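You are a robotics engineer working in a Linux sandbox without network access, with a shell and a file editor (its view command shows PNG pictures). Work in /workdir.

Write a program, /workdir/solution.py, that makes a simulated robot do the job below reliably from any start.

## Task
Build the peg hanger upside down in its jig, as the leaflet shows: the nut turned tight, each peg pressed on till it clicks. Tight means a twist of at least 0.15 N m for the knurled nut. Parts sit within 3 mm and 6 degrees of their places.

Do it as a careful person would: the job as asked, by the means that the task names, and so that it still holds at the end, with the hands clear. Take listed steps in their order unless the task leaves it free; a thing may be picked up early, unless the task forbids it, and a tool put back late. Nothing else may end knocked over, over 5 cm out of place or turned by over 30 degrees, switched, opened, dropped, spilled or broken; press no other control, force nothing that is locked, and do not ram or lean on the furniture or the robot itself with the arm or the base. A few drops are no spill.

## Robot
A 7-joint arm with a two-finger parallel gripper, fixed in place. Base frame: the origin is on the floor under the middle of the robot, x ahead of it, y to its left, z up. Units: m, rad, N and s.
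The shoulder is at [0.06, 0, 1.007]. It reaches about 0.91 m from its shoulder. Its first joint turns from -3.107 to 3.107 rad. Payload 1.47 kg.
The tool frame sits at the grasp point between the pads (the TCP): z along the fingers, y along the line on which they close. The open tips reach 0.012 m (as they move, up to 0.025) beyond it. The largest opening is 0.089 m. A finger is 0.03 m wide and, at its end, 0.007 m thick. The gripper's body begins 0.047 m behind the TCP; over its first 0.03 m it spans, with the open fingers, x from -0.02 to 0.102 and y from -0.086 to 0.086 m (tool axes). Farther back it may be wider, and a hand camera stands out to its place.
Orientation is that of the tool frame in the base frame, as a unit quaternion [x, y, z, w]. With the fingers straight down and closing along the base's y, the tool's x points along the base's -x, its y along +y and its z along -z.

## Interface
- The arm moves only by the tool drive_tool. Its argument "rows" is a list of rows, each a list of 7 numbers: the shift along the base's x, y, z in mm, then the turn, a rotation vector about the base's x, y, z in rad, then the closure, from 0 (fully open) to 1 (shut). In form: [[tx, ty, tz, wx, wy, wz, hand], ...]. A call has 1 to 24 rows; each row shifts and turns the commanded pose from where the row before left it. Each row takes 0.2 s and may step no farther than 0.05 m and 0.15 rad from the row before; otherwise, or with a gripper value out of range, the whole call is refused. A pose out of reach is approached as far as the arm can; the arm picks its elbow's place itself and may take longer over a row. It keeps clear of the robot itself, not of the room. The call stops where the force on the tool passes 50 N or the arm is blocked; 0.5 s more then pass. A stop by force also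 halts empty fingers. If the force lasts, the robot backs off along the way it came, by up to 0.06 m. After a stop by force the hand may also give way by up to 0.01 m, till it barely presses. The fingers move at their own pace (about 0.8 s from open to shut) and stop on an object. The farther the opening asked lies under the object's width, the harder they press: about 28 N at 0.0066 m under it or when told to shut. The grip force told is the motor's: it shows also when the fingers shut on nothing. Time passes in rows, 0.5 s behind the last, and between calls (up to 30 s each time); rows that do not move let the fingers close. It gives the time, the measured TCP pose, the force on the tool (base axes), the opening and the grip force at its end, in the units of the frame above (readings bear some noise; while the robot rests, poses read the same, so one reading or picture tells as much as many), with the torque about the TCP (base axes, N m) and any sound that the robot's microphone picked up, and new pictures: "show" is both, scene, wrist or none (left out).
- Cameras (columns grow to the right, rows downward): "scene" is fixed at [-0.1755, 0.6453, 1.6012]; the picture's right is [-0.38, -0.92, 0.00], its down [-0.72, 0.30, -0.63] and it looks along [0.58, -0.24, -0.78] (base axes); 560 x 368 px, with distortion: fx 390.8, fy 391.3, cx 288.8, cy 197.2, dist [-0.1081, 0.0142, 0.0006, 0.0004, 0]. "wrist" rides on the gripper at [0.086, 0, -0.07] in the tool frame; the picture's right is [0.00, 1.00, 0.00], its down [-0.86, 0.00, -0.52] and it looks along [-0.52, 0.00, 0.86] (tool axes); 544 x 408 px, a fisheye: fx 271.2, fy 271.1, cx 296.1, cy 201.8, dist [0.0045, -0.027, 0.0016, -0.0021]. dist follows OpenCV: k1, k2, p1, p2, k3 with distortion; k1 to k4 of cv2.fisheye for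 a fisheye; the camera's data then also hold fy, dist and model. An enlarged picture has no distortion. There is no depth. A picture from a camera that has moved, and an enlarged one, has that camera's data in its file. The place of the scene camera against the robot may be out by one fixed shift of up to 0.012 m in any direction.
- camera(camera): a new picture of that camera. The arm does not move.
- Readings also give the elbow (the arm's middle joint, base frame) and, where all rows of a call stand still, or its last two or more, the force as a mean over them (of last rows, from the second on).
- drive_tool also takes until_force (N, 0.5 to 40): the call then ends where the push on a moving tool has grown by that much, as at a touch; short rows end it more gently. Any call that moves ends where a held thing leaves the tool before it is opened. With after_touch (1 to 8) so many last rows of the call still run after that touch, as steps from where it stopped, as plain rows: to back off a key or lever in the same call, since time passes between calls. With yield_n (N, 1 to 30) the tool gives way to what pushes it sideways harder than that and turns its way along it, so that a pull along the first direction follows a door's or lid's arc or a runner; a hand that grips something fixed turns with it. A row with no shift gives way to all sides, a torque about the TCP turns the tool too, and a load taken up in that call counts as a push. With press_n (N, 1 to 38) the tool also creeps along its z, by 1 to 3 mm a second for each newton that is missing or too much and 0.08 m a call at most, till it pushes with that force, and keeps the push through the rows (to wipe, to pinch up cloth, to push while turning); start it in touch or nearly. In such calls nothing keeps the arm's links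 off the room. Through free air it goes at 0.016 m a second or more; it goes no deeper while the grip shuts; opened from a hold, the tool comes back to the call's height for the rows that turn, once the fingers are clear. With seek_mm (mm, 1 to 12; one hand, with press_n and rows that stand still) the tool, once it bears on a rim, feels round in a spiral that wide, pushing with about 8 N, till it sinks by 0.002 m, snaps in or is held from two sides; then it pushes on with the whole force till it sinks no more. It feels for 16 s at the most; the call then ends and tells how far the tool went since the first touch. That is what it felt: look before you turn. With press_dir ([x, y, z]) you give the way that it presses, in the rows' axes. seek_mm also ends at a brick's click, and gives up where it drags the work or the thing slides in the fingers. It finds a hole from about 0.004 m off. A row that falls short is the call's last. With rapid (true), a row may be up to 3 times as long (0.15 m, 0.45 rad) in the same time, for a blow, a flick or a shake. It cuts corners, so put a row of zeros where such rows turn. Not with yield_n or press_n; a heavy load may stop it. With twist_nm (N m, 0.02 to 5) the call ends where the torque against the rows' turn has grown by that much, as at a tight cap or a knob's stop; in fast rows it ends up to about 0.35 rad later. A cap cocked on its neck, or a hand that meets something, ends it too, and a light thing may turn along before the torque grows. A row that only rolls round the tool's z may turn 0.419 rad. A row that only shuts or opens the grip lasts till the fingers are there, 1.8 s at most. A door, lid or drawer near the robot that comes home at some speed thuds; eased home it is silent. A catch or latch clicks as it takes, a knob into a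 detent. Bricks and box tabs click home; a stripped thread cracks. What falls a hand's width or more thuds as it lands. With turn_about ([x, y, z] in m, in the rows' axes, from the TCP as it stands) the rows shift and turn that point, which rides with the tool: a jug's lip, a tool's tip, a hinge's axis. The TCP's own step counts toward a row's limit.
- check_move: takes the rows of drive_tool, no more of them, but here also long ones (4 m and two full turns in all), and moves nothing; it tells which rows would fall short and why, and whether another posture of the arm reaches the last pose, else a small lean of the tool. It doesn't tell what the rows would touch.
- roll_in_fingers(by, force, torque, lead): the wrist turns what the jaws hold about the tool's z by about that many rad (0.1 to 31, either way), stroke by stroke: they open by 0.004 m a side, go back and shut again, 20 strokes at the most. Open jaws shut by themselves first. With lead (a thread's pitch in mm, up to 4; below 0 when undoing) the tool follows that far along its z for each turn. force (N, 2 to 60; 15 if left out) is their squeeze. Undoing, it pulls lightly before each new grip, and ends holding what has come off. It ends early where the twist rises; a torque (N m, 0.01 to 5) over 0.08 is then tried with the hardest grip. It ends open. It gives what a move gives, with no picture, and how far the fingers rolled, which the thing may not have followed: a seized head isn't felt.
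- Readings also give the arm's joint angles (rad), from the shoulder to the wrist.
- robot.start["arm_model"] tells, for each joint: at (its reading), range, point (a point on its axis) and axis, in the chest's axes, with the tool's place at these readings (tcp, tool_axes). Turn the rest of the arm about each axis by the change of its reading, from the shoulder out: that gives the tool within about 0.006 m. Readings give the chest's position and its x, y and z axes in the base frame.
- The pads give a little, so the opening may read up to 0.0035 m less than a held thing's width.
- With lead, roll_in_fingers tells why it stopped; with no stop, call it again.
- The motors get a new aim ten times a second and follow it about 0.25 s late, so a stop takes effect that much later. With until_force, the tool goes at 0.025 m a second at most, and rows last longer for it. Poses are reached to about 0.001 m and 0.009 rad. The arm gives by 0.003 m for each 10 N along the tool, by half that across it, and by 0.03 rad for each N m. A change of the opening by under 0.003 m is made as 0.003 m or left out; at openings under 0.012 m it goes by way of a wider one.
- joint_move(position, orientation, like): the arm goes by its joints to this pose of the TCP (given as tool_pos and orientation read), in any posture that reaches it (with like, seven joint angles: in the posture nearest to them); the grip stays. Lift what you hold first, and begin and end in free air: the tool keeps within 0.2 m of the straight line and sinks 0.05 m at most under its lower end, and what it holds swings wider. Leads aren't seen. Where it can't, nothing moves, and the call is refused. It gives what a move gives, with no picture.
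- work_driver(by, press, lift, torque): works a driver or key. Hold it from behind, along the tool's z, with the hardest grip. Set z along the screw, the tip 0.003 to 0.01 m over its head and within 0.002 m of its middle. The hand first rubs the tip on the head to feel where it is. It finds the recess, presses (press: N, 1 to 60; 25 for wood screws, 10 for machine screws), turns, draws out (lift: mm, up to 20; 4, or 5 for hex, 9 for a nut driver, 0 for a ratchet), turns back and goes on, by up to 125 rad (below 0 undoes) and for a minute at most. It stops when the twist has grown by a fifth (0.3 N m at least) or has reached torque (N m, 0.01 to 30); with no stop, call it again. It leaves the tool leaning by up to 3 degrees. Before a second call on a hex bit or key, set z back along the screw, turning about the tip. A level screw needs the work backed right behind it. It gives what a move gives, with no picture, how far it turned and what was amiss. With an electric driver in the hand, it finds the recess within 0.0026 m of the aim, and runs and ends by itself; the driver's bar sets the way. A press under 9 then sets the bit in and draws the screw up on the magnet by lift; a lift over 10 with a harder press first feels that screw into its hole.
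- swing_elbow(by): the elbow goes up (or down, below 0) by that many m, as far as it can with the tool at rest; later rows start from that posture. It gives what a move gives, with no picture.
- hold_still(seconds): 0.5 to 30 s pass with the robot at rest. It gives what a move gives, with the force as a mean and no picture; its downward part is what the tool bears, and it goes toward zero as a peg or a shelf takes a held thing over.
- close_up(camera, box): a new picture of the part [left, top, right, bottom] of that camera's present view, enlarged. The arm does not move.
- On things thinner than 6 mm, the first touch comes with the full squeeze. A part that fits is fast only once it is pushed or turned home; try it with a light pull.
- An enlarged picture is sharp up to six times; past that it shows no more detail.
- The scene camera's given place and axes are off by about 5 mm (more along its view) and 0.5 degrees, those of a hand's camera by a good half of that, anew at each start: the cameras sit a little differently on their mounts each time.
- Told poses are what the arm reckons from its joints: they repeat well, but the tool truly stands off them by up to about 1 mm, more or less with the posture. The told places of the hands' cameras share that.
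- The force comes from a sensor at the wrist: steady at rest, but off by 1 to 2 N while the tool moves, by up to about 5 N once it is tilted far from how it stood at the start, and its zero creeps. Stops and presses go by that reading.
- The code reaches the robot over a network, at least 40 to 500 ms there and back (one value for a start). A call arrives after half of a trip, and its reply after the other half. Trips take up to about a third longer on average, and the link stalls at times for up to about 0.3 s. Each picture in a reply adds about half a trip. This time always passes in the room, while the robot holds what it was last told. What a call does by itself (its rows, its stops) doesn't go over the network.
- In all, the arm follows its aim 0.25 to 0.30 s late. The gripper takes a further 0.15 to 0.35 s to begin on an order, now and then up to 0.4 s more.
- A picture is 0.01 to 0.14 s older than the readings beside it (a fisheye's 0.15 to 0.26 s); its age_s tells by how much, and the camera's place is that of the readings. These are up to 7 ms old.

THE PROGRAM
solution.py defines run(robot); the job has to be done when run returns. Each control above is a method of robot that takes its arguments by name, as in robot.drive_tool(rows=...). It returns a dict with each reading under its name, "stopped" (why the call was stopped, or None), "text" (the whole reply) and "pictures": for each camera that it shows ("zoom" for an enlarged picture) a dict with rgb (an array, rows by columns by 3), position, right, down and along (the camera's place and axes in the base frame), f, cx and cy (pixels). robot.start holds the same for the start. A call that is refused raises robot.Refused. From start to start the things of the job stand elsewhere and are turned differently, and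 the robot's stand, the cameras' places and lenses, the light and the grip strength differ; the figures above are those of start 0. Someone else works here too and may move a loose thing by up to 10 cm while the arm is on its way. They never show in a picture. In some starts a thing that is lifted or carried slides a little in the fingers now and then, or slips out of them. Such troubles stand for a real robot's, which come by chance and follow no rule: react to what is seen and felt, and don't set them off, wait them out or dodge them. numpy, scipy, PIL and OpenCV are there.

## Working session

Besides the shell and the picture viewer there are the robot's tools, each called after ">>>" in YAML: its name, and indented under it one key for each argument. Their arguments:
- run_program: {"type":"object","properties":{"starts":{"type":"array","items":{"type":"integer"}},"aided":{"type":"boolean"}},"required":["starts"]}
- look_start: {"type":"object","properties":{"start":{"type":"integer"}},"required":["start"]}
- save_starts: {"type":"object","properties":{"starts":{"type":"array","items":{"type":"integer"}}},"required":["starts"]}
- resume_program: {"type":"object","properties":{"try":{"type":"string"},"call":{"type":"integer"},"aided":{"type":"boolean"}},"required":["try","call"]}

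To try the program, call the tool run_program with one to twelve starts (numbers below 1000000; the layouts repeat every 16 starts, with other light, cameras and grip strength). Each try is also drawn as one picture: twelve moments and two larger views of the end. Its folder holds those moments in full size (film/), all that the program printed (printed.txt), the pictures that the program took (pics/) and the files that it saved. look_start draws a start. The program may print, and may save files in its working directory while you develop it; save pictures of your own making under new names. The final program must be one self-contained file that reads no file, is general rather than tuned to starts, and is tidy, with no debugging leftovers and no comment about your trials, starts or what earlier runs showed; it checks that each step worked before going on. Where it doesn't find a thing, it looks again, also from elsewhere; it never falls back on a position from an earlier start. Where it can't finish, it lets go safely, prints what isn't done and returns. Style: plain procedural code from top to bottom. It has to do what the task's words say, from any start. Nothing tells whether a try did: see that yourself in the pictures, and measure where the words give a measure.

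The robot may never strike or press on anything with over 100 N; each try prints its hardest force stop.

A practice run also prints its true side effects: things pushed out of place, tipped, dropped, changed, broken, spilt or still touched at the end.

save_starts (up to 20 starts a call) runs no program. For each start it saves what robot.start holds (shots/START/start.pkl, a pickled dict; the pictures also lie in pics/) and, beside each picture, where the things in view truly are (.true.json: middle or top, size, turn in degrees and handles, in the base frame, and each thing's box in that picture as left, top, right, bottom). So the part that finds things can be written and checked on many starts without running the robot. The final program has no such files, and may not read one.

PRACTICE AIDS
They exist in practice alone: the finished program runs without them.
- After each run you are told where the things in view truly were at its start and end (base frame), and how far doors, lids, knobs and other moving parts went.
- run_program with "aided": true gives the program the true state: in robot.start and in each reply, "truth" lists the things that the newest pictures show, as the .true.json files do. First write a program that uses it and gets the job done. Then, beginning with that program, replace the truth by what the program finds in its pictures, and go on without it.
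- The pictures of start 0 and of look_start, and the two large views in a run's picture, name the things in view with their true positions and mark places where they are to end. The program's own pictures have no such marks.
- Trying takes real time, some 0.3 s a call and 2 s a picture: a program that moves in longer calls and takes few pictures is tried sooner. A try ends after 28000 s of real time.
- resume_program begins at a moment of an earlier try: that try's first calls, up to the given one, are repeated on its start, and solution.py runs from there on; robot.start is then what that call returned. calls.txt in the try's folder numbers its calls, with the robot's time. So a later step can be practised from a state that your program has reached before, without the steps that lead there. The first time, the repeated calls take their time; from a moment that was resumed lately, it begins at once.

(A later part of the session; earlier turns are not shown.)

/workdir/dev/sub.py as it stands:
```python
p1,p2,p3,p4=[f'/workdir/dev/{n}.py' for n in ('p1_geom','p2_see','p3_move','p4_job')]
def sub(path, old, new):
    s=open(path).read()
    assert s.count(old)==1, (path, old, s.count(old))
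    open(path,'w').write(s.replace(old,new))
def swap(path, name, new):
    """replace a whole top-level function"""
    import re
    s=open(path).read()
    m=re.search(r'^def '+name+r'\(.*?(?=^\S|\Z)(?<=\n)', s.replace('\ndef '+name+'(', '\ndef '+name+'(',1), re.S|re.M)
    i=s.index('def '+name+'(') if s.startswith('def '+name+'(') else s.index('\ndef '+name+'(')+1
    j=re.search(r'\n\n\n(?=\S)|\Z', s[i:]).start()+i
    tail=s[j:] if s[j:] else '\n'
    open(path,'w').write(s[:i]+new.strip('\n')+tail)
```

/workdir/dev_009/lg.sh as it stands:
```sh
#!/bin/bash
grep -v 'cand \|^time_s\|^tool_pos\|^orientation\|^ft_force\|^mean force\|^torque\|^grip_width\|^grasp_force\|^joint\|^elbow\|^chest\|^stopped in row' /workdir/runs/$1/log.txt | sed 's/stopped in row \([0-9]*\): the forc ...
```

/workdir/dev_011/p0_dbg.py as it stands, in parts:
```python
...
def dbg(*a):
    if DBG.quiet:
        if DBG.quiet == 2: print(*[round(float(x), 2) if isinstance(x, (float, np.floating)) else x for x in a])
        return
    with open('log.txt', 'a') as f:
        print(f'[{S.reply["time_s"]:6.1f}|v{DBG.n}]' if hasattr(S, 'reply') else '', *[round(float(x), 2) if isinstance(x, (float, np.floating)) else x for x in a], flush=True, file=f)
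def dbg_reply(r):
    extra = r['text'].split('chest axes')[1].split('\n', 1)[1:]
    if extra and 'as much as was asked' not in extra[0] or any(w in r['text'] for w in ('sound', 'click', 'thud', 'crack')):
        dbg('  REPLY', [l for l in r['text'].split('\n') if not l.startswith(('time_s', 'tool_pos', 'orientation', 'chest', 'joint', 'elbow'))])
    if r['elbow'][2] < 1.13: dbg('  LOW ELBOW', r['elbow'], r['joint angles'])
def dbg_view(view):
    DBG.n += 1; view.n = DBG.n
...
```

```bash
cd /workdir && python3 - <<'E'
import sys; sys.path.insert(0,'/workdir/dev')
from sub import *
sub('/workdir/dev/p0_dbg.py',"""    if extra and 'as much as was asked' not in extra[0] or any(w in r['text'] for w in ('sound', 'click', 'thud', 'crack')):
        dbg('  REPLY', [l for l in r['text'].split('\\n') if not l.startswith(('time_s', 'tool_pos', 'orientation', 'chest', 'joint', 'elbow'))])
    if r['elbow'][2] < 1.13: dbg('  LOW ELBOW', r['elbow'], r['joint angles'])""",
"""    extra = [l for l in ''.join(extra).split('\\n') if l and 'as much as was asked' not in l and 'stops so far' not in l]
    extra += [l for l in r['text'].split('\\n') if l.startswith('heard') and l not in extra]
    if extra: dbg('  REPLY', extra, r['ft_force'])
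    q = r['joint angles']
    with open('joints.txt', 'a') as f: print(r['time_s'], *q, *r['tool_pos'], r['elbow'][2], file=f)""")
E
for r in 41 42 44 45 46; do echo "=========== $r"; dev/lg.sh 011_start$r 400 | sed -n '/== drop 0/,$p' | grep "!!\|MISS\|slant\|grip peg on\|close look peg on\|blocked\|put aside\|limit" | sed "s/np.float64//; s/array//; s/REPLY.*stops so far/REPLY/" | cut -c1-220; done
```

```text
=========== 41
[ 280.7|v33] close look peg on its edge 0.86 1.0 [ 0.45 0.46 -0.04 -0.01 0.01 -0.29]
[ 280.7|v33] grip peg on its edge room 4.28 lean 0.0
[ 295.2|v33] put aside peg on its edge [-324.87 -80. 0. ] [-0.08 -0.93 -0.23 -0.02 -0.16 0.31] hand ((2.3790940155374076), ([-0., -0., -0.])) [1.215, 0.314, 0.194, 2.218, -0.11, 0.621, -0.89]
[ 302.2|v33] slant [1.093, 0.262, -0.075, 2.398, 1.454, 0.948, -2.552]
[ 302.2|v33] grip peg on its edge room 19.11 lean 0.96
[ 317.8|v33] put aside peg [-290. 0. 0.] [ 0.04 0.91 -1.16 -0.27 -0.14 0.46] hand ((-2.3362833464860477), ([ 0.49, -0.5 , 0. ])) [0.972, 0.361, 0.51, 2.232, -1.648, 0.559, -1.072]
[ 404.9|v41] close look peg on its edge 0.85 1.0 [ 0.75 -0.56 -0.1 -0. 0. 1.02]
[ 404.9|v41] grip peg on its edge room -4.02 lean 0.0
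[ 409.6|v41] !! peg 3 the fingers met something on the way to the peg on its edge
[ 487.8|v50] close look peg on its edge 0.69 0.88 [-8.97 -1.58 0.02 0.02 0. 2.47]
[ 487.8|v50] grip peg on its edge room -6.52 lean 0.0
[ 502.0|v50] put aside peg on its edge [-290. -114.87 0. ] [ 0.1 -0.28 0.52 0.04 0.08 0.44] hand ((0.8055818980792963), ([-0., 0., 0.])) [1.278, 0.393, 0.164, 2.096, -0.101, 0.661, 0.703]
[ 512.4|v50] MISS [ -3.27 -18.06 44.69] None
[ 512.4|v50] !! peg 3 the arm did not get there (None)
=========== 42
[ 270.4|v32] !! peg 6 the peg is not where it was
[ 299.1|v35] close look peg on its face 0.3 0.03 [ 60.91 -7.61 0.01 0. 0. 172.91]
[ 299.1|v35] !! peg 6 the peg on its face is not where it was
[ 328.1|v38] close look peg on its edge 0.89 1.0 [-0.44 -0.22 -0.41 -0. -0.02 -0.64]
[ 328.1|v38] grip peg on its edge room 3.29 lean 0.0
[ 343.1|v38] put aside peg on its edge [-185.13 -80. 0. ] [-0.6 0.15 -0.36 0.26 -0.06 0.09] hand ((2.3646188425265935), ([-0., 0., 0.])) [1.363, 0.435, 0.007, 2.019, 0.0, 0.693, -0.995]
[ 352.5|v38] REPLY: 2, the hardest at 50 N', "stopped in row 1: the arm was blocked (arm near the robot's body); the commanded pose is now the measured one"]
[ 352.5|v38] MISS [ 2.01 -27.07 136.44] stopped in row 1: the arm was blocked (arm near the robot's body); the commanded pose is now the measured one
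[ 352.5|v38] !! peg 6 the arm did not get there (stopped in row 1: the arm was blocked (arm near the robot's body); the commanded pose is now the measured one)
[ 366.7|v40] !! peg 6 the peg is not where it was
[ 403.2|v44] close look peg on its edge 0.99 1.0 [ 0.51 -0.16 -0.3 0. -0.03 -0.67]
[ 403.2|v44] grip peg on its edge room 51.31 lean 0.0
[ 415.7|v44] put aside peg on its edge [-185.13 -80. 0. ] [ 0.35 -0.14 -0.28 0.11 0.03 0.12] hand ((2.3638609873132186), ([-0., 0., 0.])) [1.3, 0.456, 0.099, 1.988, -0.068, 0.703, -0.923]
[ 426.7|v44] slant [1.831, 1.258, -0.344, 0.696, -0.302, 1.941, 2.367]
[ 426.7|v44] grip peg on its edge room 20.62 lean 0.96
[ 441.3|v44] put aside peg [220. 80. 0.] [ 1.29 -0.75 -0.07 0.09 -0.19 0.17] hand ((-0.7748465256975715), ([0.49, 0.5 , 0. ])) [0.48, 1.045, -0.389, 1.004, 0.901, 1.627, 0.796]
[ 529.6|v52] close look peg on its face 0.83 0.94 [ 1.72 -2.66 -0.07 -0.01 0. 2.98]
[ 529.6|v52] grip peg on its face room 0.35 lean 0.0
[ 544.0|v52] put aside peg on its face [-325. -80. 0.] [-0.79 0.76 0.22 0.02 0.12 -0.03] hand ((2.362010330858187), ([0., 0., 0.])) [1.442, 0.538, 0.03, 1.852, -0.017, 0.75, -0.881]
[ 551.0|v52] slant [1.047, 0.405, 0.07, 2.182, 1.442, 0.874, -2.445]
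[ 551.0|v52] grip peg on its face room 19.25 lean 0.96
[ 557.1|v52] !! peg 3 the fingers did not close on the peg on its face
[ 595.4|v56] close look peg on its face 0.79 0.88 [-0.21 0.42 -0.09 -0.01 0. 0.7 ]
[ 595.4|v56] grip peg on its face room 23.45 lean 0.0
[ 608.0|v56] put aside peg on its face [-325. -80. 0.] [-0.32 0.84 0. -0.15 0. 0.1 ] hand ((2.3683215090375755), ([-0., 0., 0.])) [1.316, 0.524, 0.147, 1.88, -0.105, 0.749, -0.848]
[ 614.9|v56] slant [0.932, 0.415, 0.192, 2.178, 1.405, 0.836, -2.433]
[ 614.9|v56] grip peg on its face room 19.27 lean 0.96
[ 619.6|v56] !! peg 3 row 6 steps farther than a row can; nothing moved
[ 619.6|v56] !! peg 3 row 6 steps farther than a row can; nothing moved
[ 619.6|v56] !! peg 3 row 6 steps farther than a row can; nothing moved
[ 619.6|v56] !! peg 3 row 6 steps farther than a row can; nothing moved
[ 619.6|v56] !! peg 3 row 6 steps farther than a row can; nothing moved
[ 619.6|v56] !! peg 3 row 6 steps farther than a row can; nothing moved
=========== 44
[ 291.6|v33] close look peg on its face 0.79 0.94 [ 0.22 -1.98 -0.03 -0. -0. -0.38]
[ 291.6|v33] grip peg on its face room 0.91 lean 0.0
[ 296.5|v33] !! peg 6 the fingers met something on the way to the peg on its face
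[ 310.6|v35] !! peg 6 the peg is not where it was
[ 399.6|v44] close look peg on its edge 0.72 0.81 [ 3.79 3.19 0.02 0. 0.01 -1.57]
[ 399.6|v44] grip peg on its edge room -7.2 lean 0.0
[ 414.9|v44] put aside peg on its edge [-290. -114.87 0. ] [-0.2 0.6 -0.25 -0.17 0.04 -0.06] hand ((0.8011187981092581), ([-0., 0., 0.])) [1.042, 0.318, 0.319, 2.222, -0.168, 0.628, 0.681]
[ 426.2|v44] slant [0.955, 1.353, 0.674, 0.581, -0.169, 2.162, -2.527]
[ 426.2|v44] grip peg on its edge room 23.79 lean 0.96
[ 442.5|v44] put aside peg [-290. 0. 0.] [ 0.94 -1.6 -14.17 -0.06 0.07 -0.06] hand ((-2.341864862204901), ([ 0.49, -0.49, 0. ])) [0.616, 0.365, 0.756, 2.339, -1.833, 0.555, -1.004]
[ 458.7|v46] close look peg on its edge 0.47 0.12 [ 75.95 2.33 0.02 -0. -0. -177.44]
[ 458.7|v46] !! peg 6 the peg on its edge is not where it was
[ 490.3|v49] close look peg on its face 0.29 0.44 [ 7.94 -0.13 -0.01 0. -0. -3.56]
[ 490.3|v49] !! peg 6 the peg on its face is not where it was
[ 530.5|v53] close look peg on its edge 0.86 1.0 [-0.62 -0.61 0.05 0.01 -0. -0.08]
[ 530.5|v53] grip peg on its edge room 31.55 lean 0.0
[ 545.6|v53] put aside peg on its edge [-324.87 -80. 0. ] [ 0.98 0.11 0.03 -0.17 -0.02 -0.04] hand ((2.3746352763363006), ([-0., -0., -0.])) [0.913, 0.274, 0.429, 2.3, -0.206, 0.602, -0.878]
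[ 552.5|v53] slant [0.768, 0.237, 0.112, 2.429, 1.306, 0.977, -2.566]
[ 552.5|v53] grip peg on its edge room 20.9 lean 0.96
[ 569.3|v53] put aside peg [-290. 0. 0.] [ 0.91 0.57 -0.3 -0.02 -0.39 0.24] hand ((-2.335447985331706), ([ 0.5, -0.5, 0. ])) [0.71, 0.295, 0.66, 2.344, -1.778, 0.504, -1.025]
[ 646.8|v60] !! peg 3 the peg is not where it was
[ 673.6|v63] close look peg on its face 0.83 0.94 [-1.71 -2.18 -0. -0.01 0. 1.9 ]
[ 673.6|v63] grip peg on its face room 4.65 lean 0.0
[ 688.0|v63] put aside peg on its face [-220. -5. 0.] [-0.62 0.09 -0.09 -0.13 0.02 0.05] hand ((0.8037412948809132), ([-0. , 0.01, 0. ])) [0.717, 0.309, 0.48, 2.262, -0.236, 0.621, 0.565]
[ 695.7|v63] slant [0.862, -0.007, 0.571, 2.74, -2.232, 0.656, 2.751]
[ 695.7|v63] grip peg on its face room 20.96 lean 0.96
[ 700.6|v63] !! peg 3 row 6 steps farther than a row can; nothing moved
[ 700.6|v63] !! peg 3 row 6 steps farther than a row can; nothing moved
[ 700.6|v63] !! peg 3 row 6 steps farther than a row can; nothing moved
[ 700.6|v63] !! peg 3 row 6 steps farther than a row can; nothing moved
[ 700.6|v63] !! peg 3 row 6 steps farther than a row can; nothing moved
[ 700.6|v63] !! peg 3 row 6 steps farther than a row can; nothing moved
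=========== 45
[ 383.5|v41] !! peg 6 the peg is not where it was
[ 407.0|v44] close look peg on its face 0.26 0.25 [ 61.94 -6.68 -0. 0. 0.01 172.8 ]
[ 407.0|v44] !! peg 6 the peg on its face is not where it was
[ 482.9|v53] !! peg 6 the peg is not where it was
[ 561.6|v62] close look peg on its edge 0.42 0.62 [-6.37 5.52 0.01 -0.01 0. -5.31]
[ 561.6|v62] !! peg 6 the peg on its edge is not where it was
[ 642.8|v71] close look peg on its face 0.28 0.88 [-4.44 3.9 -0.01 -0.01 -0. -0.29]
[ 642.8|v71] !! peg 6 the peg on its face is not where it was
[ 725.6|v80] close look peg on its edge 0.24 -0.25 [ 67.4 -1.27 -0.06 0.03 0. -178.46]
[ 725.6|v80] !! peg 6 the peg on its edge is not where it was
[ 803.0|v89] close look peg on its edge 0.63 0.88 [-5.13 3.95 0.02 -0.02 0. -1.92]
[ 803.0|v89] grip peg on its edge room -7.47 lean 0.0
[ 805.6|v89] MISS [ 4.57 -0.98 12.33] None
[ 805.6|v89] !! peg 6 the arm did not get there (None)
[ 807.0|v89] MISS [ -3.9 0.7 -12. ] None
=========== 46
[ 267.5|v33] close look peg on its edge 1.0 1.0 [-0.69 -0.78 -0.22 -0. -0.03 -0.35]
[ 267.5|v33] grip peg on its edge room -8.28 lean 0.0
[ 270.6|v33] MISS [ 2.06 -1.92 4.83] None
[ 273.1|v33] MISS [ 1.27 -1.56 2.08] None
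[ 273.1|v33] !! peg 6 the fingers met something on the way to the peg on its edge
[ 351.7|v42] close look peg on its edge 0.21 0.29 [ 73.78 -4.67 0.01 0. 0. 168.16]
[ 351.7|v42] !! peg 6 the peg on its edge is not where it was
[ 431.6|v51] close look peg on its edge 0.89 1.0 [-2.11 -0.97 -0.15 0.01 -0.01 0.92]
[ 431.6|v51] grip peg on its edge room -2.33 lean 0.0
[ 436.2|v51] !! peg 6 the fingers met something on the way to the peg on its edge
[ 466.3|v54] close look peg on its edge 0.85 0.88 [ 0.82 0.51 -0.02 0.01 0. 0.5 ]
[ 466.3|v54] grip peg on its edge room 4.3 lean 0.0
[ 470.6|v54] !! peg 6 the fingers met something on the way to the peg on its edge
[ 554.5|v63] !! peg 6 the peg is not where it was
[ 639.8|v72] !! peg 6 the peg is not where it was
[ 729.6|v81] close look peg on its edge 0.69 0.94 [ 2.06 0.81 -0.02 -0. 0. -1.37]
[ 729.6|v81] grip peg on its edge room -1.08 lean 0.0
[ 734.1|v81] !! peg 6 the fingers met something on the way to the peg on its edge
```

```bash
cd /workdir && ls && ls dev && wc -l dev/p*.py && cat dev/build.sh && cat dev/p1_geom.py && cat dev/p0_dbg.py
```

```text
__pycache__
dev
dev_009
dev_010
dev_011
pics
runs
shots
solution.py
start0
build.sh
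col.py
dims.py
fw.py
lg.sh
lib0.py
measure.py
mont.py
ortho.py
p0_dbg.py
p1_geom.py
p2_see.py
p3_move.py
p4_job.py
press.py
rv.py
state.json
sub.py
t_board.py
t_det.py
t_det2.py
t_fp.py
t_s.py
   53 dev/p0_dbg.py
  274 dev/p1_geom.py
  302 dev/p2_see.py
  130 dev/p3_move.py
  557 dev/p4_job.py
   21 dev/press.py
 1337 total
#!/bin/bash
# build.sh [final]
cd /workdir
if [ "$1" = final ]; then cat dev/p1_geom.py dev/p2_see.py dev/p3_move.py dev/p4_job.py | grep -v '#DBG' > solution.py
else cat dev/p1_geom.py dev/p0_dbg.py dev/p2_see.py dev/p3_move.py dev/p4_job.py > solution.py; fi
python3 -m py_compile solution.py && wc -l solution.py
"""Build the peg hanger upside down in its jig: hub, eight arms, clamp disc, nut, eight pegs.

Parts are found by colour and then measured by fitting their edges to enlarged wrist pictures.
Lengths are in mm, angles in rad, and a pose is a 4 x 4 matrix.
"""
import re
from itertools import product
from types import SimpleNamespace

import cv2
import numpy as np
from numpy.linalg import inv, norm
from scipy.optimize import least_squares
from scipy.spatial.transform import Rotation

# The robot.
SHOULDER = np.array([60.0, 0.0, 1007.0])
FULL_OPENING = 89.0
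TIP = 25.0                      # nearly shut fingers end this far beyond the TCP
LENS = np.array([86.0, 0.0, -70.0])
BEND = 0.28                     # how far the arm bends outward for each mm that it gives under a press
REST = (0, 0, 0, 0, 0, 0)       # a row that stands still
OPPONENTS = np.float32([[1 / 3, 1, 1], [1 / 3, 0, -2], [1 / 3, -1, 1]])     # from red, green and blue

# The kit. A part's origin lies under it; the hook's is on its flange and an arm's under its eye.
PARTS = ('hub', 'arm', 'disc', 'nut', 'peg')
BOARD_SIZE = (730.0, 300.0, 18.0)
LEAFLET_FOOT = 180.0            # beyond the board's middle
LEAFLET_WIDTH = 460.0
FLANGE_HEIGHT = 58.0            # over the board
STEM_TOP = 45.0                 # over the flange
RING_RADII = (109.0, 138.0)
PIN_RADIUS = 26.0
HUB_FLOOR = 4.1
ARM_LENGTH = 99.1
ARM_HEIGHT = 13.5
ARM_SWEEP = np.radians(15.0)    # from a slot's direction to the line from eye to stud
THREAD_PITCH = 1.25
NUT_SEAT = 35.0                 # over the flange
NUT_TORQUE = 0.25               # N m

S = SimpleNamespace()           # what is known of the robot and the work


class Setback(Exception):
    """A step went wrong and may be tried again."""


class GiveUp(Exception):
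    """The job cannot be finished."""


# ---------------------------------------------------------------- poses

def pose(place=(0, 0, 0), turn=(0, 0, 0)):
    T = np.eye(4)
    T[:3, :3] = Rotation.from_rotvec(turn).as_matrix()
    T[:3, 3] = place
    return T


def level(place, yaw=0.0):
    return pose(place, (0, 0, yaw))


def apply(T, points):
    return np.asarray(points, float) @ T[:3, :3].T + T[:3, 3]


def offset(T):
    return np.r_[T[:3, 3], Rotation.from_matrix(T[:3, :3]).as_rotvec()]


def raised(T, by):
    return pose((0, 0, by)) @ T


def wrap(angle, period=2 * np.pi):
    return (angle + period / 2) % period - period / 2


def yaw_of(T):
    return np.arctan2(T[1, 0], T[0, 0])


def tilt_of(T):
    return np.arccos(np.clip(T[2, 2], -1, 1))


def along(angle):
    return np.array([np.cos(angle), np.sin(angle), 0.0])


def hand_pose(place, heading, lean=(0, 0, 0)):
    """The fingers point down and the camera's side faces `heading`; then the hand leans."""
    return pose(place, lean) @ level((0, 0, 0), heading) @ np.diag([1.0, -1, -1, 1])


def hand_angles(T):
    """The heading and the lean of a hand pose."""
    axis = np.cross((0, 0, -1), T[:3, 2])
    lean = axis / (norm(axis) + 1e-12) * np.arccos(np.clip(-T[2, 2], -1, 1))
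    return yaw_of(pose(turn=-lean) @ T), lean


def bearing(place):
    return np.arctan2(place[1] - SHOULDER[1], place[0] - SHOULDER[0])


def within_reach(T):
    """Whether the wrist of a hand at T leaves the elbow a little bent."""
    to_wrist = apply(T, (0, 0, -247)) - SHOULDER
    axial = to_wrist @ T[:3, 2]
    return np.hypot(axial, norm(to_wrist - axial * T[:3, 2]) - 76) < 632


# ---------------------------------------------------------------- shapes

def lathe(profile, at=(0, 0), sides=24):
    """Rings of a turned solid from its (radius, height) profile."""
    a = np.arange(sides) * 2 * np.pi / sides
    return np.array([np.c_[at[0] + r * np.cos(a), at[1] + r * np.sin(a), np.full(sides, z)]
                     for r, z in profile])


def stack(levels):
    """Rings of a solid with rectangular sections (x from, x to, y from, y to, z), lowest first."""
    return np.array([[(x1, y0, z), (x1, y1, z), (x0, y1, z), (x0, y0, z)]
                     for x0, x1, y0, y1, z in levels], float)


def inside(quads, normals, points):
    """Which points lie within some solids, by the faces that a ray from each point crosses."""
    ray = np.array([0.137, 0.291, 0.947])
    depth = np.zeros(len(points))
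    for quad, normal in zip(quads, normals):
        way = np.sign(round(normal @ ray, 6))
        sides = way * np.cross(np.roll(quad, -1, 0) - quad, ray)
        within = (points @ sides.T - (sides * quad).sum(1) <= 1e-9).all(1)
        depth += way * (within & (way * (quad[0] - points) @ normal > 0))
    return depth > 0.5


def shape(solids, spacing=1.0):
    """The faces of some solids, and points along the edges that lie on their outside."""
    faces, edges = [], []
    for V in solids:
        hollow = np.allclose(V[0], V[-1])
        if hollow:
            V = np.concatenate([V, V[1:2]])
        else:
            V = np.concatenate([[V[0] * 0 + V[0].mean(0)], V, [V[-1] * 0 + V[-1].mean(0)]])
        W = np.roll(V, -1, 1)
        q = np.stack([V[:-1], W[:-1], W[1:], V[1:]], 2)
        n = np.cross(q[:, :, 2] - q[:, :, 0], q[:, :, 3] - q[:, :, 1])
        n /= norm(n, axis=2, keepdims=True) + 1e-12
        faces.append((q[int(hollow):].reshape(-1, 4, 3), n[int(hollow):].reshape(-1, 3)))
        for edge in ((V[1:-1], W[1:-1], n[:-1], n[1:]), (V[:-1], V[1:], np.roll(n, 1, 1), n)):
            edges.append([x.reshape(-1, 3) for x in edge])
    quads, normals = map(np.concatenate, zip(*faces))
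    a, b, n1, n2 = map(np.concatenate, zip(*edges))
    length = norm(b - a, axis=1)
    count = np.maximum(1, np.round(length / spacing)).astype(int)
    count *= (length > 0.2) & ((n1 * n2).sum(1) < 0.9999)
    e = np.repeat(np.arange(len(a)), count)
    share = np.concatenate([(np.arange(c) + 0.5) / c for c in count if c])
    points = a[e] + share[:, None] * (b - a)[e]
    probes = np.vstack([points + 0.3 * n1[e] - 0.05 * n2[e], points + 0.3 * n2[e] - 0.05 * n1[e]])
    outer = ~inside(quads, normals, probes).reshape(2, -1).any(0)
    e = e[outer]
    return SimpleNamespace(quads=quads, normals=normals, points=points[outer], n1=n1[e], n2=n2[e],
                           tangents=(b - a)[e] / length[e, None])


def arm_line(x):
    """The middle of an arm's top at these distances along the line from eye to stud."""
    s = np.asarray(x, float) / ARM_LENGTH
    bow = s * (1 - s) * np.polyval([5.5, -4.4, 3.9, 38.7], 2 * s - 1)
    return np.stack([s * ARM_LENGTH, -bow, 0 * s + ARM_HEIGHT], -1)


def hook_solids():
    return [lathe([(20.1, -0.5), (20.1, 0)], sides=48),
            stack([(-5, 5, -5, 5, -0.2), (-5, 5, -5, 5, 20.1), (-3.5, 3.5, -3.5, 3.5, 21.6)]),
            lathe([(4, 20), (4, 42.4), (3, 44.8)])]


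def hub_solids():
    boss = lathe([(1, 0.1), (13.05, 0.1), (13.05, 32.5), (1, 32.5), (1, 0.1)], sides=32)
    bore = boss[[0, 3, 4], :, :2]
    boss[[0, 3, 4], :, :2] = bore * 5.3 / np.abs(bore).max(2, keepdims=True)
    wall = []
    for z, gap, inner in ((1, 4.25, 34.4), (11.3, 4.25, 34.4), (13, 5.55, 34.9)):
        end = np.pi / 8 - np.arcsin(gap / 42.0)
        y = (inner * np.sin(np.pi / 8) - gap) / np.cos(np.pi / 8)
        wall.append([42.0 * along(a) + (0, 0, z) for a in np.linspace(-end, end, 7)]
                    + [(inner, y, z), (inner, -y, z)])
    solids = [lathe([(12, 0), (42.0, 0), (42.0, 3.45), (12, 3.45), (12, 0)], sides=64), boss]
    for a in np.arange(8) * np.pi / 4:
        solids.append(lathe([(2.75, 1), (2.75, 14), (1.9, 15.2)], PIN_RADIUS * along(a), 16))
        solids.append(apply(level((0, 0, 0), a + np.pi / 8), wall))
    return solids


def arm_solids():
    x = np.linspace(4, ARM_LENGTH - 4, 24)
    side = np.cross((0, 0, 1), arm_line(x + 0.1) - arm_line(x - 0.1))
    side *= 4.0 / norm(side, axis=1, keepdims=True)
    top, drop = arm_line(x), (0, 0, ARM_HEIGHT)
    return [np.stack([top - side - drop, top + side - drop, top + side, top - side], 1),
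            lathe([(2.9, 0), (7.5, 0), (7.5, 13.5), (2.9, 13.5), (2.9, 0)]),
            lathe([(7, 0), (7, 13.5), (2.8, 13.5), (2.8, 20.9), (1.95, 22)], (ARM_LENGTH, 0))]


def disc_solids():
    return [lathe([(13.25, 1.7), (42, 1.7), (42, 2.4), (17.5, 2.4), (17.5, 16.9), (13.25, 16.9),
                   (13.25, 1.7)], sides=48)]


def nut_solids():
    knurl = lathe([(16.5, 0), (16.5, 12.6)], sides=32)
    knurl[:, 1::2, :2] *= 0.955
    return [knurl, lathe([(15.7, 1), (15.7, 13.2), (14.1, 15.6)], sides=32)]


def peg_solids():
    jaw = stack([(x0, x1, -5.97, 5.97, z) for x0, x1, z in (
        (8.55, 11.4, 14.2), (4.05, 8.7, 35.7), (0.2, 8.7, 36.2), (0.2, 8.1, 52.5), (0.2, 6.0, 67.3),
        (3.25, 3.35, 70.15))])
    return [jaw, jaw * (-1, -1, 1), lathe([(6.85, 0), (6.85, 8.3), (1.75, 10.7), (1.75, 35.7)])]


def finger_solids(opening):
    """A hull round the fingers and their links, in the tool's frame."""
    y = opening / 2
    tip = TIP + 1 - 13 * (opening / FULL_OPENING) ** 3
    solids = [stack([(-x, x, y - 0.8, y + out, -70), (-x, x, y - 0.8, y + out, tip - back)])
              for x, out, back in ((16.5, 8.5, 0), (16.5, 15, 11), (21, 30, 34))]
    return solids + [s * (-1, -1, 1) for s in solids] + [stack([(-20, 45, -70, 70, -90), (-20, 45, -70, 70, -45)])]


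def circle(radius, z, count=12):
    return lathe([(radius, z)], sides=count)[0]


FALLEN = {  # a peg's pose in the level frame of one that has fallen over, with its tip toward x
    'peg on its face': pose((0, 0, 6.85), (0, np.pi / 2 + 0.013, 0)) @ level((0, 0, 0), np.pi / 2),
    'peg on its edge': pose((0, 0, 12.6), (0, np.pi / 2 + 0.086, 0))}


def make_kit():
    """Each part's shape, its colour, and points that show that colour (on) or do not (off)."""
    x = np.linspace(0, ARM_LENGTH, 12)
    beside = [arm_line(x) + (0, y, -5) for y in (-13, 13)]
    ends = [(-16, 0, 8), (ARM_LENGTH + 16, 0, 8)] * 2
    table = {
        'hook': (hook_solids(), 'grey', circle(14, 0), circle(27, 0), np.pi / 2),
        'hub': (hub_solids(), 'grey', np.vstack([circle(36, 8), circle(20, 8)]), circle(49, 6), np.pi / 2),
        'arm': (arm_solids(), 'grey', arm_line(x), np.vstack(beside + [ends]), 2 * np.pi),
        'disc': (disc_solids(), 'teal', circle(37, 2), circle(47, 2), np.pi / 8),
        'nut': (nut_solids(), 'grey', circle(11, 12), circle(23, 8), np.pi / 8),
        'peg': (peg_solids(), 'pink', np.vstack([circle(4, z, 4) for z in (4, 45, 56, 66)]),
                np.array([(0, 0, -14), (0, 0, 88)], float), np.pi)}
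    for kind, T in FALLEN.items():
        solids, colour, on, off, _ = table['peg']
        table[kind] = ([apply(T, solid) for solid in solids], colour, apply(T, on), apply(T, off), 2 * np.pi)
    kit = {}
    for kind, (solids, colour, on, off, period) in table.items():
        kit[kind] = shape(solids)
        vars(kit[kind]).update(colour=colour, on=on, off=off, period=period,
                               middle=(on.min(0) + on.max(0)) / 2)
    return kit


# ---- development aids
import os, time, pickle
SHORT = True
np.set_printoptions(precision=2, suppress=True, linewidth=200)
DBG = SimpleNamespace(n=0, k=0, t0=time.time(), views=[], calls=0, quiet=False)
def dbg(*a):
    if DBG.quiet:
        if DBG.quiet == 2: print(*[round(float(x), 2) if isinstance(x, (float, np.floating)) else x for x in a])
        return
    with open('log.txt', 'a') as f:
        print(f'[{S.reply["time_s"]:6.1f}|v{DBG.n}]' if hasattr(S, 'reply') else '', *[round(float(x), 2) if isinstance(x, (float, np.floating)) else x for x in a], flush=True, file=f)
def dbg_reply(r):
    extra = r['text'].split('chest axes')[1].split('\n', 1)[1:]
    extra = [l for l in ''.join(extra).split('\n') if l and 'as much as was asked' not in l and 'stops so far' not in l]
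    extra += [l for l in r['text'].split('\n') if l.startswith('heard') and l not in extra]
    if extra: dbg('  REPLY', extra, r['ft_force'])
    q = r['joint angles']
    with open('joints.txt', 'a') as f: print(r['time_s'], *q, *r['tool_pos'], r['elbow'][2], file=f)
def dbg_view(view):
    DBG.n += 1; view.n = DBG.n
    os.makedirs('dbg', exist_ok=True)
    meta = {k: getattr(view, k) for k in ('f', 'centre', 'camera', 'dist', 'tool', 'told', 'n')}
    meta.update(opening=S.opening, time=S.reply['time_s'], state={k: v for k, v in vars(S).items() if k not in ('robot', 'kit', 'reply')})
    pickle.dump(meta, open(f'dbg/v{DBG.n:03d}.pkl', 'wb'))
def dbg_fit(view, kind, guess, T, share, points, clear, gaps, others):
    if DBG.quiet or not hasattr(view, 'n'): return
    with open('dbg/fits.pkl', 'ab') as f:
        pickle.dump(dict(n=view.n, kind=kind, guess=guess, T=T, share=share, uv=pixels(view, apply(T, points)).astype(np.float32), ok=(clear > .3) & (np.abs(gaps) < .35)), f)
def dbg_trouble():
    try: S.robot.camera(camera='wrist')
    except Exception as e: print(e)
def dbg_drop(edge):
    rng = np.random.default_rng(int(S.reply['time_s'] * 1000))
    S.misses['peg'] = []
    pick('peg')
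    move(overhead(S.aim))
    if edge:
        place = apply(S.board, (rng.uniform(220, 280), rng.uniform(20, 60), 0)); h = bearing(place) + rng.uniform(-.7, .7)
        hand = hand_pose(place + (0, 0, 62), h, 0.6 * along(h - np.pi / 2))
        travel(hand)
    else:
        place = apply(S.board, (rng.uniform(210, 260), rng.uniform(-90, -40), 0)); h = bearing(place) + rng.uniform(-1.5, 1.5)
        travel(hand_pose(place + (0, 0, 150), h, 0.25 * along(h + rng.uniform(0, 6.3))))
    S.held = None
    set_opening(40)
    move(S.aim @ pose((0, 0, -40)))
    S.doubt = place
    S.misses['peg'] = [d + (0, 0, 35) for d in S.dowels] * 10
def dbg_steps(steps):
    named = {s[0]: s for s in steps}
    return steps[:3] + [named[f'arm {k + 1}'] for k in (0, 2, 4, 5)] + [named['peg 5'], named['peg 1'], ('drop', dbg_drop, 0), named['peg 6'], ('drop', dbg_drop, 1), named['peg 3']]
```

```bash
cd /workdir && cat dev/p2_see.py
```

```text
# ---------------------------------------------------------------- pictures

def camera_pose(picture):
    T = np.eye(4)
    T[:3] = np.c_[picture['right'], picture['down'], picture['along'], 1000 * picture['position']]
    return T


def view_of(picture):
    """A picture with its camera. `image` holds brightness, redness and pinkness, all logarithmic."""
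    rgb = cv2.GaussianBlur(picture['rgb'].astype(np.float32), (0, 0), 0.9) + 12
    return SimpleNamespace(rgb=rgb, image=np.log(rgb) @ OPPONENTS, f=picture['f'], camera=camera_pose(picture),
                           centre=np.array([picture['cx'], picture['cy']]), dist=picture.get('dist', (0, 0)),
                           slopes=None)


def photograph(place, radius):
    """An enlarged wrist picture of all within `radius` of a place."""
    lens = S.robot.start['pictures']['wrist']
    x, y, z = apply(inv(S.tool @ S.mount @ S.lens), place)
    off = np.hypot(x, y) + 1e-9
    middle = np.array([x, y]) / off * np.arctan2(off, z) * lens['f'] + (lens['cx'], lens['cy'])
    half = max(lens['f'] * np.arctan(radius / np.hypot(off, z)), 40)
    size = np.array(lens['rgb'].shape[1::-1])
    middle = np.clip(middle, 20, size - 20)
    box = np.r_[np.maximum(middle - half, 0), np.minimum(middle + half, size)]
    view = view_of(S.robot.close_up(camera='wrist', box=[int(v) for v in box])['pictures']['zoom'])
    view.tool, view.told = S.tool, inv(S.tool) @ view.camera
    view.camera = view.tool @ S.mount @ view.told
    view.fingers = (shape(finger_solids(S.opening), 50), view.tool)
    dbg_view(view)  #DBG
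    return view


def pixels(view, points):
    C = apply(inv(view.camera), points)
    xy = C[..., :2] / np.maximum(C[..., 2:], 1)
    r2 = np.minimum((xy ** 2).sum(-1, keepdims=True), 4)
    return view.centre + view.f * xy * (1 + view.dist[0] * r2 + view.dist[1] * r2 ** 2)


def sample(image, uv, outside=0.0):
    flat = uv.reshape(-1, 2).astype(np.float32)
    rows = np.resize(flat, (len(flat) // 1000 + 1, 1000, 2))
    values = cv2.remap(image, rows, None, cv2.INTER_LINEAR, borderValue=outside)
    return values.reshape(-1, *image.shape[2:])[:len(flat)].reshape(uv.shape[:-1] + image.shape[2:])


def colour_mask(view, colour):
    """How much each pixel shows a colour, judged against the wood in the same picture."""
    bright, red, pink = cv2.GaussianBlur(view.image, (0, 0), 1).transpose(2, 0, 1)
    wooden = (red > 0.22) & (red < 1.0) & (np.abs(pink + 0.15) < 0.2)
    wood = np.median(red[wooden]) if wooden.mean() > 0.03 else 0.55
    margin = {'wood': np.minimum(0.25 - np.abs(red - wood), 0.2 - np.abs(pink + 0.15)),
              'grey': np.minimum(np.minimum(wood - 0.3 - red, red + 0.6), 2 * (0.2 - np.abs(pink))),
              'teal': wood - 1.05 - red,
              'pink': pink - 0.3}[colour]
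    return np.clip(0.5 + margin / 0.15, 0, 1).astype(np.float32)


# ---------------------------------------------------------------- fitting shapes to pictures

def hidden(model, T, eye, points):
    """Which points the model at T hides from the eye."""
    eye, points = apply(inv(T), eye), apply(inv(T), points)
    quads, rays = model.quads - eye, points - eye
    height = (model.normals * quads[:, 0]).sum(1)
    quads, normals, height = quads[height < 0], model.normals[height < 0], height[height < 0]
    hit = rays @ normals.T * (1 - 0.8 / norm(rays, axis=1))[:, None] < height
    for k in range(4):
        hit &= rays @ np.cross(quads[:, k], quads[:, (k + 1) % 4]).T <= 1e-9
    return hit.any(1)


def outline(view, model, T, others):
    """The model's edge points that the camera should see, and their directions in the picture."""
    eye = view.camera[:3, 3]
    rays = model.points - apply(inv(T), eye)
    front1, front2 = (rays * model.n1).sum(1) < 0, (rays * model.n2).sum(1) < 0
    crease = (model.n1 * model.n2).sum(1) < 0.82
    uv = pixels(view, apply(T, model.points))
    framed = (uv > 4).all(1) & (uv < np.array(view.image.shape[1::-1]) - 5).all(1)
    k = np.flatnonzero(framed & ((front1 != front2) | (crease & front1)))
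    for other, at in [view.fingers, (model, T), *others]:
        k = k[~hidden(other, at, eye, apply(T, model.points[k]))]
    way = pixels(view, apply(T, model.points[k] + 0.1 * model.tangents[k])) - uv[k]
    return model.points[k], way / (norm(way, axis=1, keepdims=True) + 1e-9)


def match_edges(view, T, points, way, reach):
    """Search `reach` mm across each edge. Gives the planes of sight through what was found
    (normals in the camera's frame), how far off that lay, and how clear it was."""
    world = apply(T, points)
    uv, across = pixels(view, world), way[:, ::-1] * (1, -1)
    scale = apply(inv(view.camera), world)[:, 2] / view.f
    span = max(3, round(reach / np.median(scale)))
    steps = np.arange(-span - 2, span + 2.1, 0.5)
    line = uv[:, None] + steps[:, None] * across[:, None]
    line = np.clip(line, 2, np.array(view.image.shape[1::-1]) - 3)
    profile = sum(sample(view.rgb, line + t * way[:, None]) for t in (-2, 0, 2))
    profile = profile / profile.mean(1, keepdims=True) @ (OPPONENTS * (1, 1.5, 0.9))
    rise = norm(profile[:, 4:] - profile[:, :-4], axis=2)
    steps, mid = steps[3:-3], rise[:, 1:-1]
    merit = ((mid >= rise[:, :-2]) & (mid > rise[:, 2:])) * np.minimum(mid, 0.15) ** 0.7 \
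        * (1 + 0.3 * np.minimum(mid, 1)) * np.exp(-0.5 * (steps / (0.6 * span)) ** 2)
    i, j = np.arange(len(uv)), merit.argmax(1)
    a, b, c = rise[i, j], rise[i, j + 1], rise[i, j + 2]
    shift = steps[j] + np.clip(0.25 * (a - c) / np.minimum(a - 2 * b + c, -1e-6), -0.5, 0.5)
    clear = np.clip((b - 0.02) / 0.08, 0, 1) * (merit.max(1) > 0)
    found = (uv + shift[:, None] * across - view.centre) / view.f
    return np.c_[across, -(across * found).sum(1)], shift * scale, clear


def snap(view, model, T, others, ranges, frame):
    """The pose that lies best on the picture's edges, on a grid of shifts and turns in a frame's axes."""
    if view.slopes is None:
        gx, gy = (cv2.Sobel(view.image, cv2.CV_32F, *d, scale=1 / 8) * np.float32((1, 1.5, 0.9))
                  for d in ((1, 0), (0, 1)))
        view.slopes = [np.minimum(norm(gy * np.float32(np.cos(a)) - gx * np.float32(np.sin(a)), axis=2), 0.05)
                       for a in np.arange(8) * np.pi / 8]
    points, way = outline(view, model, T, others)
    if len(points) < 20:
        return T, -1.0
    thin = len(points) // 200 + 1
    points, way = apply(inv(frame) @ T, points[::thin]), way[::thin]
    lever = np.percentile(norm(points, axis=1), 80)
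    spans = np.multiply(ranges, (1, 1, 1, lever, lever, lever))
    pitch = 0.7
    while np.prod(2 * np.ceil(spans / pitch) + 1) > 5000:
        pitch *= 1.1
    axes = [np.linspace(-r, r, 2 * int(n) + 1) for r, n in zip(ranges, np.ceil(spans / pitch))]
    grid = np.stack(np.meshgrid(*axes), -1).reshape(-1, 6)
    turns = Rotation.from_rotvec(grid[:, 3:]).as_matrix().transpose(0, 2, 1)
    blur = max(0.5, 0.5 * pitch * view.f / norm(apply(frame, points.mean(0)) - view.camera[:3, 3]))
    bins = np.round(np.arctan2(way[:, 1], way[:, 0]) / (np.pi / 8)).astype(int) % 8
    score = 0
    for b in set(bins):
        contrast = cv2.GaussianBlur(view.slopes[b] - 0.7 * view.slopes[(b + 4) % 8], (0, 0), blur)
        score += sample(contrast, pixels(view, apply(frame, points[bins == b] @ turns + grid[:, None, :3]))).sum(1)
    best = grid[score.argmax()]
    return frame @ pose(best[:3], best[3:]) @ inv(frame) @ T, score.max() / len(points)


def fit(view, kind, guess, give, others=(), search=None, frame=None):
    """Fit a part to a picture. `give` says how far it may lie off the guess along and about the axes of
    `frame`, or its own. Gives the pose and the share of its visible edges that the picture bears out."""
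    model = S.kit[kind]
    frame = guess @ pose(model.middle) if frame is None else frame
    T = guess if search is None else snap(view, model, guess, others, search, frame)[0]
    stiffness = np.diag(1 / np.square(give))
    share = 0.0
    for step, reach in enumerate((1.6, 1.2, 1.0, 0.8, 0.6, 0.6, 0.6)):
        if step in (0, 3):
            points, way = outline(view, model, T, others)
        if len(points) < 20:
            return T, 0.0
        planes, gaps, clear = match_edges(view, T, points, way, reach)
        grain = max(0.25, norm(middle_of(kind, T) - view.camera[:3, 3]) / view.f)
        weights = clear / (1 + (gaps / max(0.35 * reach, grain)) ** 2) * 40 / len(points) / grain ** 2
        normals = planes @ (inv(view.camera) @ frame)[:3, :3]
        J = np.c_[normals, np.cross(apply(inv(frame) @ T, points), normals)]
        d = np.linalg.solve(J.T * weights @ J + stiffness,
                            J.T @ (weights * gaps) - stiffness @ offset(inv(frame) @ T @ inv(guess) @ frame))
        T = frame @ pose(d[:3], d[3:]) @ inv(frame) @ T
        share = np.mean(np.minimum(2 * clear, 1) * (np.abs(gaps) < 1.2 * grain))
    dbg_fit(view, kind, guess, T, share, points, clear, gaps, others)  #DBG
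    return T, share


def colour_score(view, mask, model, poses):
    """How well a colour mask agrees with a part at each of these poses, from -1 to 1."""
    on, off = (sample(mask, pixels(view, p @ poses[:, :3, :3].transpose(0, 2, 1) + poses[:, None, :3, 3]),
                      outside).mean(1) for p, outside in ((model.on, 0.0), (model.off, 0.5)))
    return on - (0.25 if model.colour == 'pink' else 1) * off


def patch(centre, radius):
    """A level grid of places round a centre."""
    axis = np.arange(-radius, radius + 1, 2.0)
    return np.stack(np.meshgrid(axis, axis, [0]), -1).reshape(-1, 3) + centre


def candidates(view, kind, places):
    """Poses at which the colours suggest a part that stands over one of the places."""
    model = S.kit[kind]
    mask = colour_mask(view, model.colour)
    poses = []
    for yaw in np.arange(0, 2 * np.pi, 0.07) if kind in ('arm', *FALLEN) else [0.0]:
        T = level((0, 0, 0), yaw) @ pose(-model.middle * (1, 1, 0))
        keep = places
        for point in model.on[[0, -1, len(model.on) // 2]]:
            keep = keep[sample(mask, pixels(view, keep + apply(T, point))) > 0.3]
        poses.append(np.tile(T, (len(keep), 1, 1)))
        poses[-1][:, :3, 3] += keep
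    poses = np.concatenate(poses)
    batches = np.array_split(poses, len(poses) // 20000 + 1)
    scores = np.concatenate([colour_score(view, mask, model, batch) for batch in batches])
    middles = poses[:, :3, :3] @ model.middle + poses[:, :3, 3]
    found = []
    while scores.max(initial=0) > 0.55 and len(found) < 16:
        near = norm(middles - middles[scores.argmax()], axis=1) < 16
        ties = np.flatnonzero(near & (scores > scores.max() - 0.02))
        found.append(poses[ties[norm(middles[ties] - middles[ties].mean(0), axis=1).argmin()]])
        scores[near] = 0
    return found


def standing_fit(view, kind, guess, others=()):
    """Fit a part that stands upright within 6 mm of the guess, from several starting poses."""
    model = S.kit[kind]
    if kind == 'arm':
        ranges, nudges = (2, 6, 0, 0, 0, 0.13), [pose((x, 0, 0)) for x in (-4, 0, 4)]
    elif kind in FALLEN:
        ends = (pose(), level(2 * model.middle * (1, 1, 0), np.pi))
        ranges, nudges = (3, 4, 0, 0, 0, 0.16), [end @ pose((x, 0, 0)) for end in ends for x in (-5, 0, 5)]
    elif kind == 'disc':
        ranges, nudges = (6, 6, 0, 0, 0, 0), [pose()]
    else:
        ranges, nudges = (6, 6, 0, 0, 0, 0.16), [level((0, 0, 0), a) for a in np.arange(0, model.period, 0.32)]
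    starts = [snap(view, model, guess @ nudge, others, ranges, guess @ pose(model.middle)) for nudge in nudges]
    T, share = surest(fit(view, kind, start, (3, 3, 0.3, 0.002, 0.002, ranges[5] + 1e-3), others)
                      for start, _ in sorted(starts, key=lambda result: -result[1])[:3])
    return squared_up(view, kind, T), share


def surest(results):
    return max(results, key=lambda result: result[1])


def squared_up(view, kind, T):
    """A hub looks alike every eighth of a turn but for its bore: take the turn that suits the bore."""
    if kind != 'hub':
        return T
    return max((T, T @ level((0, 0, 0), np.pi / 4)), key=lambda U: bore_match(view, U))


def bore_match(view, T):
    """How well the rim of a hub's square bore shows in a picture."""
    points, way = outline(view, S.kit['hub'], T, ())
    rim = (np.abs(points[:, :2]).max(1) < 6) & (points[:, 2] > 32)
    if not rim.any():
        return 0.0
    _, gaps, clear = match_edges(view, T, points[rim], way[rim], 0.6)
    return np.mean(clear * np.exp(-(gaps / 0.4) ** 2))


def shows_colour(view, kind, T):
    return colour_score(view, colour_mask(view, S.kit[kind].colour), S.kit[kind], T[None])[0]


def behind_work(view, place):
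    """Whether the camera sees a place past something that is already built."""
    eye = view.camera[:3, 3]
    sight = (place - eye) / norm(place - eye)
    return any(norm(np.cross(apply(T, S.kit[kind].on) - eye, sight), axis=1).min() < 14 for kind, T in S.built)


def detect(view, kind, centre, radius):
    """The loose parts of a kind that stand on the board or the table within `radius` of a centre."""
    places = patch(centre, radius)
    u, v, _ = apply(inv(S.board), places).T
    places[:, 2] = S.board[2, 3] - BOARD_SIZE[2] * ((np.abs(u) > BOARD_SIZE[0] / 2) | (np.abs(v) > BOARD_SIZE[1] / 2))
    guesses = candidates(view, kind, places[(v < LEAFLET_FOOT) | (np.abs(u) > LEAFLET_WIDTH / 2)])
    fits = [standing_fit(view, kind, guess) for guess in guesses if not behind_work(view, middle_of(kind, guess))]
    found, taken = [], np.full((1, 3), np.inf)
    for T, share in sorted(fits, key=lambda result: -result[1]):
        body = apply(T, S.kit[kind].on)
        apart = norm(body[:, None] - taken, axis=2).min() > 8
        dbg('      cand', kind, middle_of(kind, T), np.degrees(yaw_of(T)), share, shows_colour(view, kind, T))  #DBG
        if apart and share > 0.55 and share + shows_colour(view, kind, T) > 1.42:
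            found.append(T)
            taken = np.vstack([taken, body])
    return found


def middle_of(kind, T):
    return apply(T, S.kit[kind].middle)


def board_in_scene(picture):
    """The level pose of the wooden board's middle, from the scene camera."""
    view = view_of(picture)
    wood = 2 * colour_mask(view, 'wood') - 1
    cell = 10
    axis = np.arange(-1200, 1201, cell)
    x, y = np.meshgrid(*[np.arange(-480, 481, cell)] * 2)
    ground = np.stack(np.meshgrid(axis, axis), -1)
    near = norm(ground - SHOULDER[:2], axis=2) < 850
    best = (-np.inf, None)
    for z in SHOULDER[2] - np.arange(150, 400, 25):
        chart = sample(wood, pixels(view, np.dstack([ground, np.full(near.shape, z)])))
        for yaw in np.arange(0, np.pi, 0.05):
            out = np.maximum(np.abs(x * np.cos(yaw) + y * np.sin(yaw)) - BOARD_SIZE[0] / 2,
                             np.abs(y * np.cos(yaw) - x * np.sin(yaw)) - BOARD_SIZE[1] / 2)
            edge, beyond = (out < 0) & (out > -30), (out > 10) & (out < 50)
            kernel = edge / edge.sum() - beyond / beyond.sum()
            score = np.where(near, cv2.filter2D(chart, -1, kernel, borderType=cv2.BORDER_CONSTANT), -1)
            if score.max() > best[0]:
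                best = (score.max(), level((*ground.reshape(-1, 2)[score.argmax()], z), yaw))
    return best[1]
```

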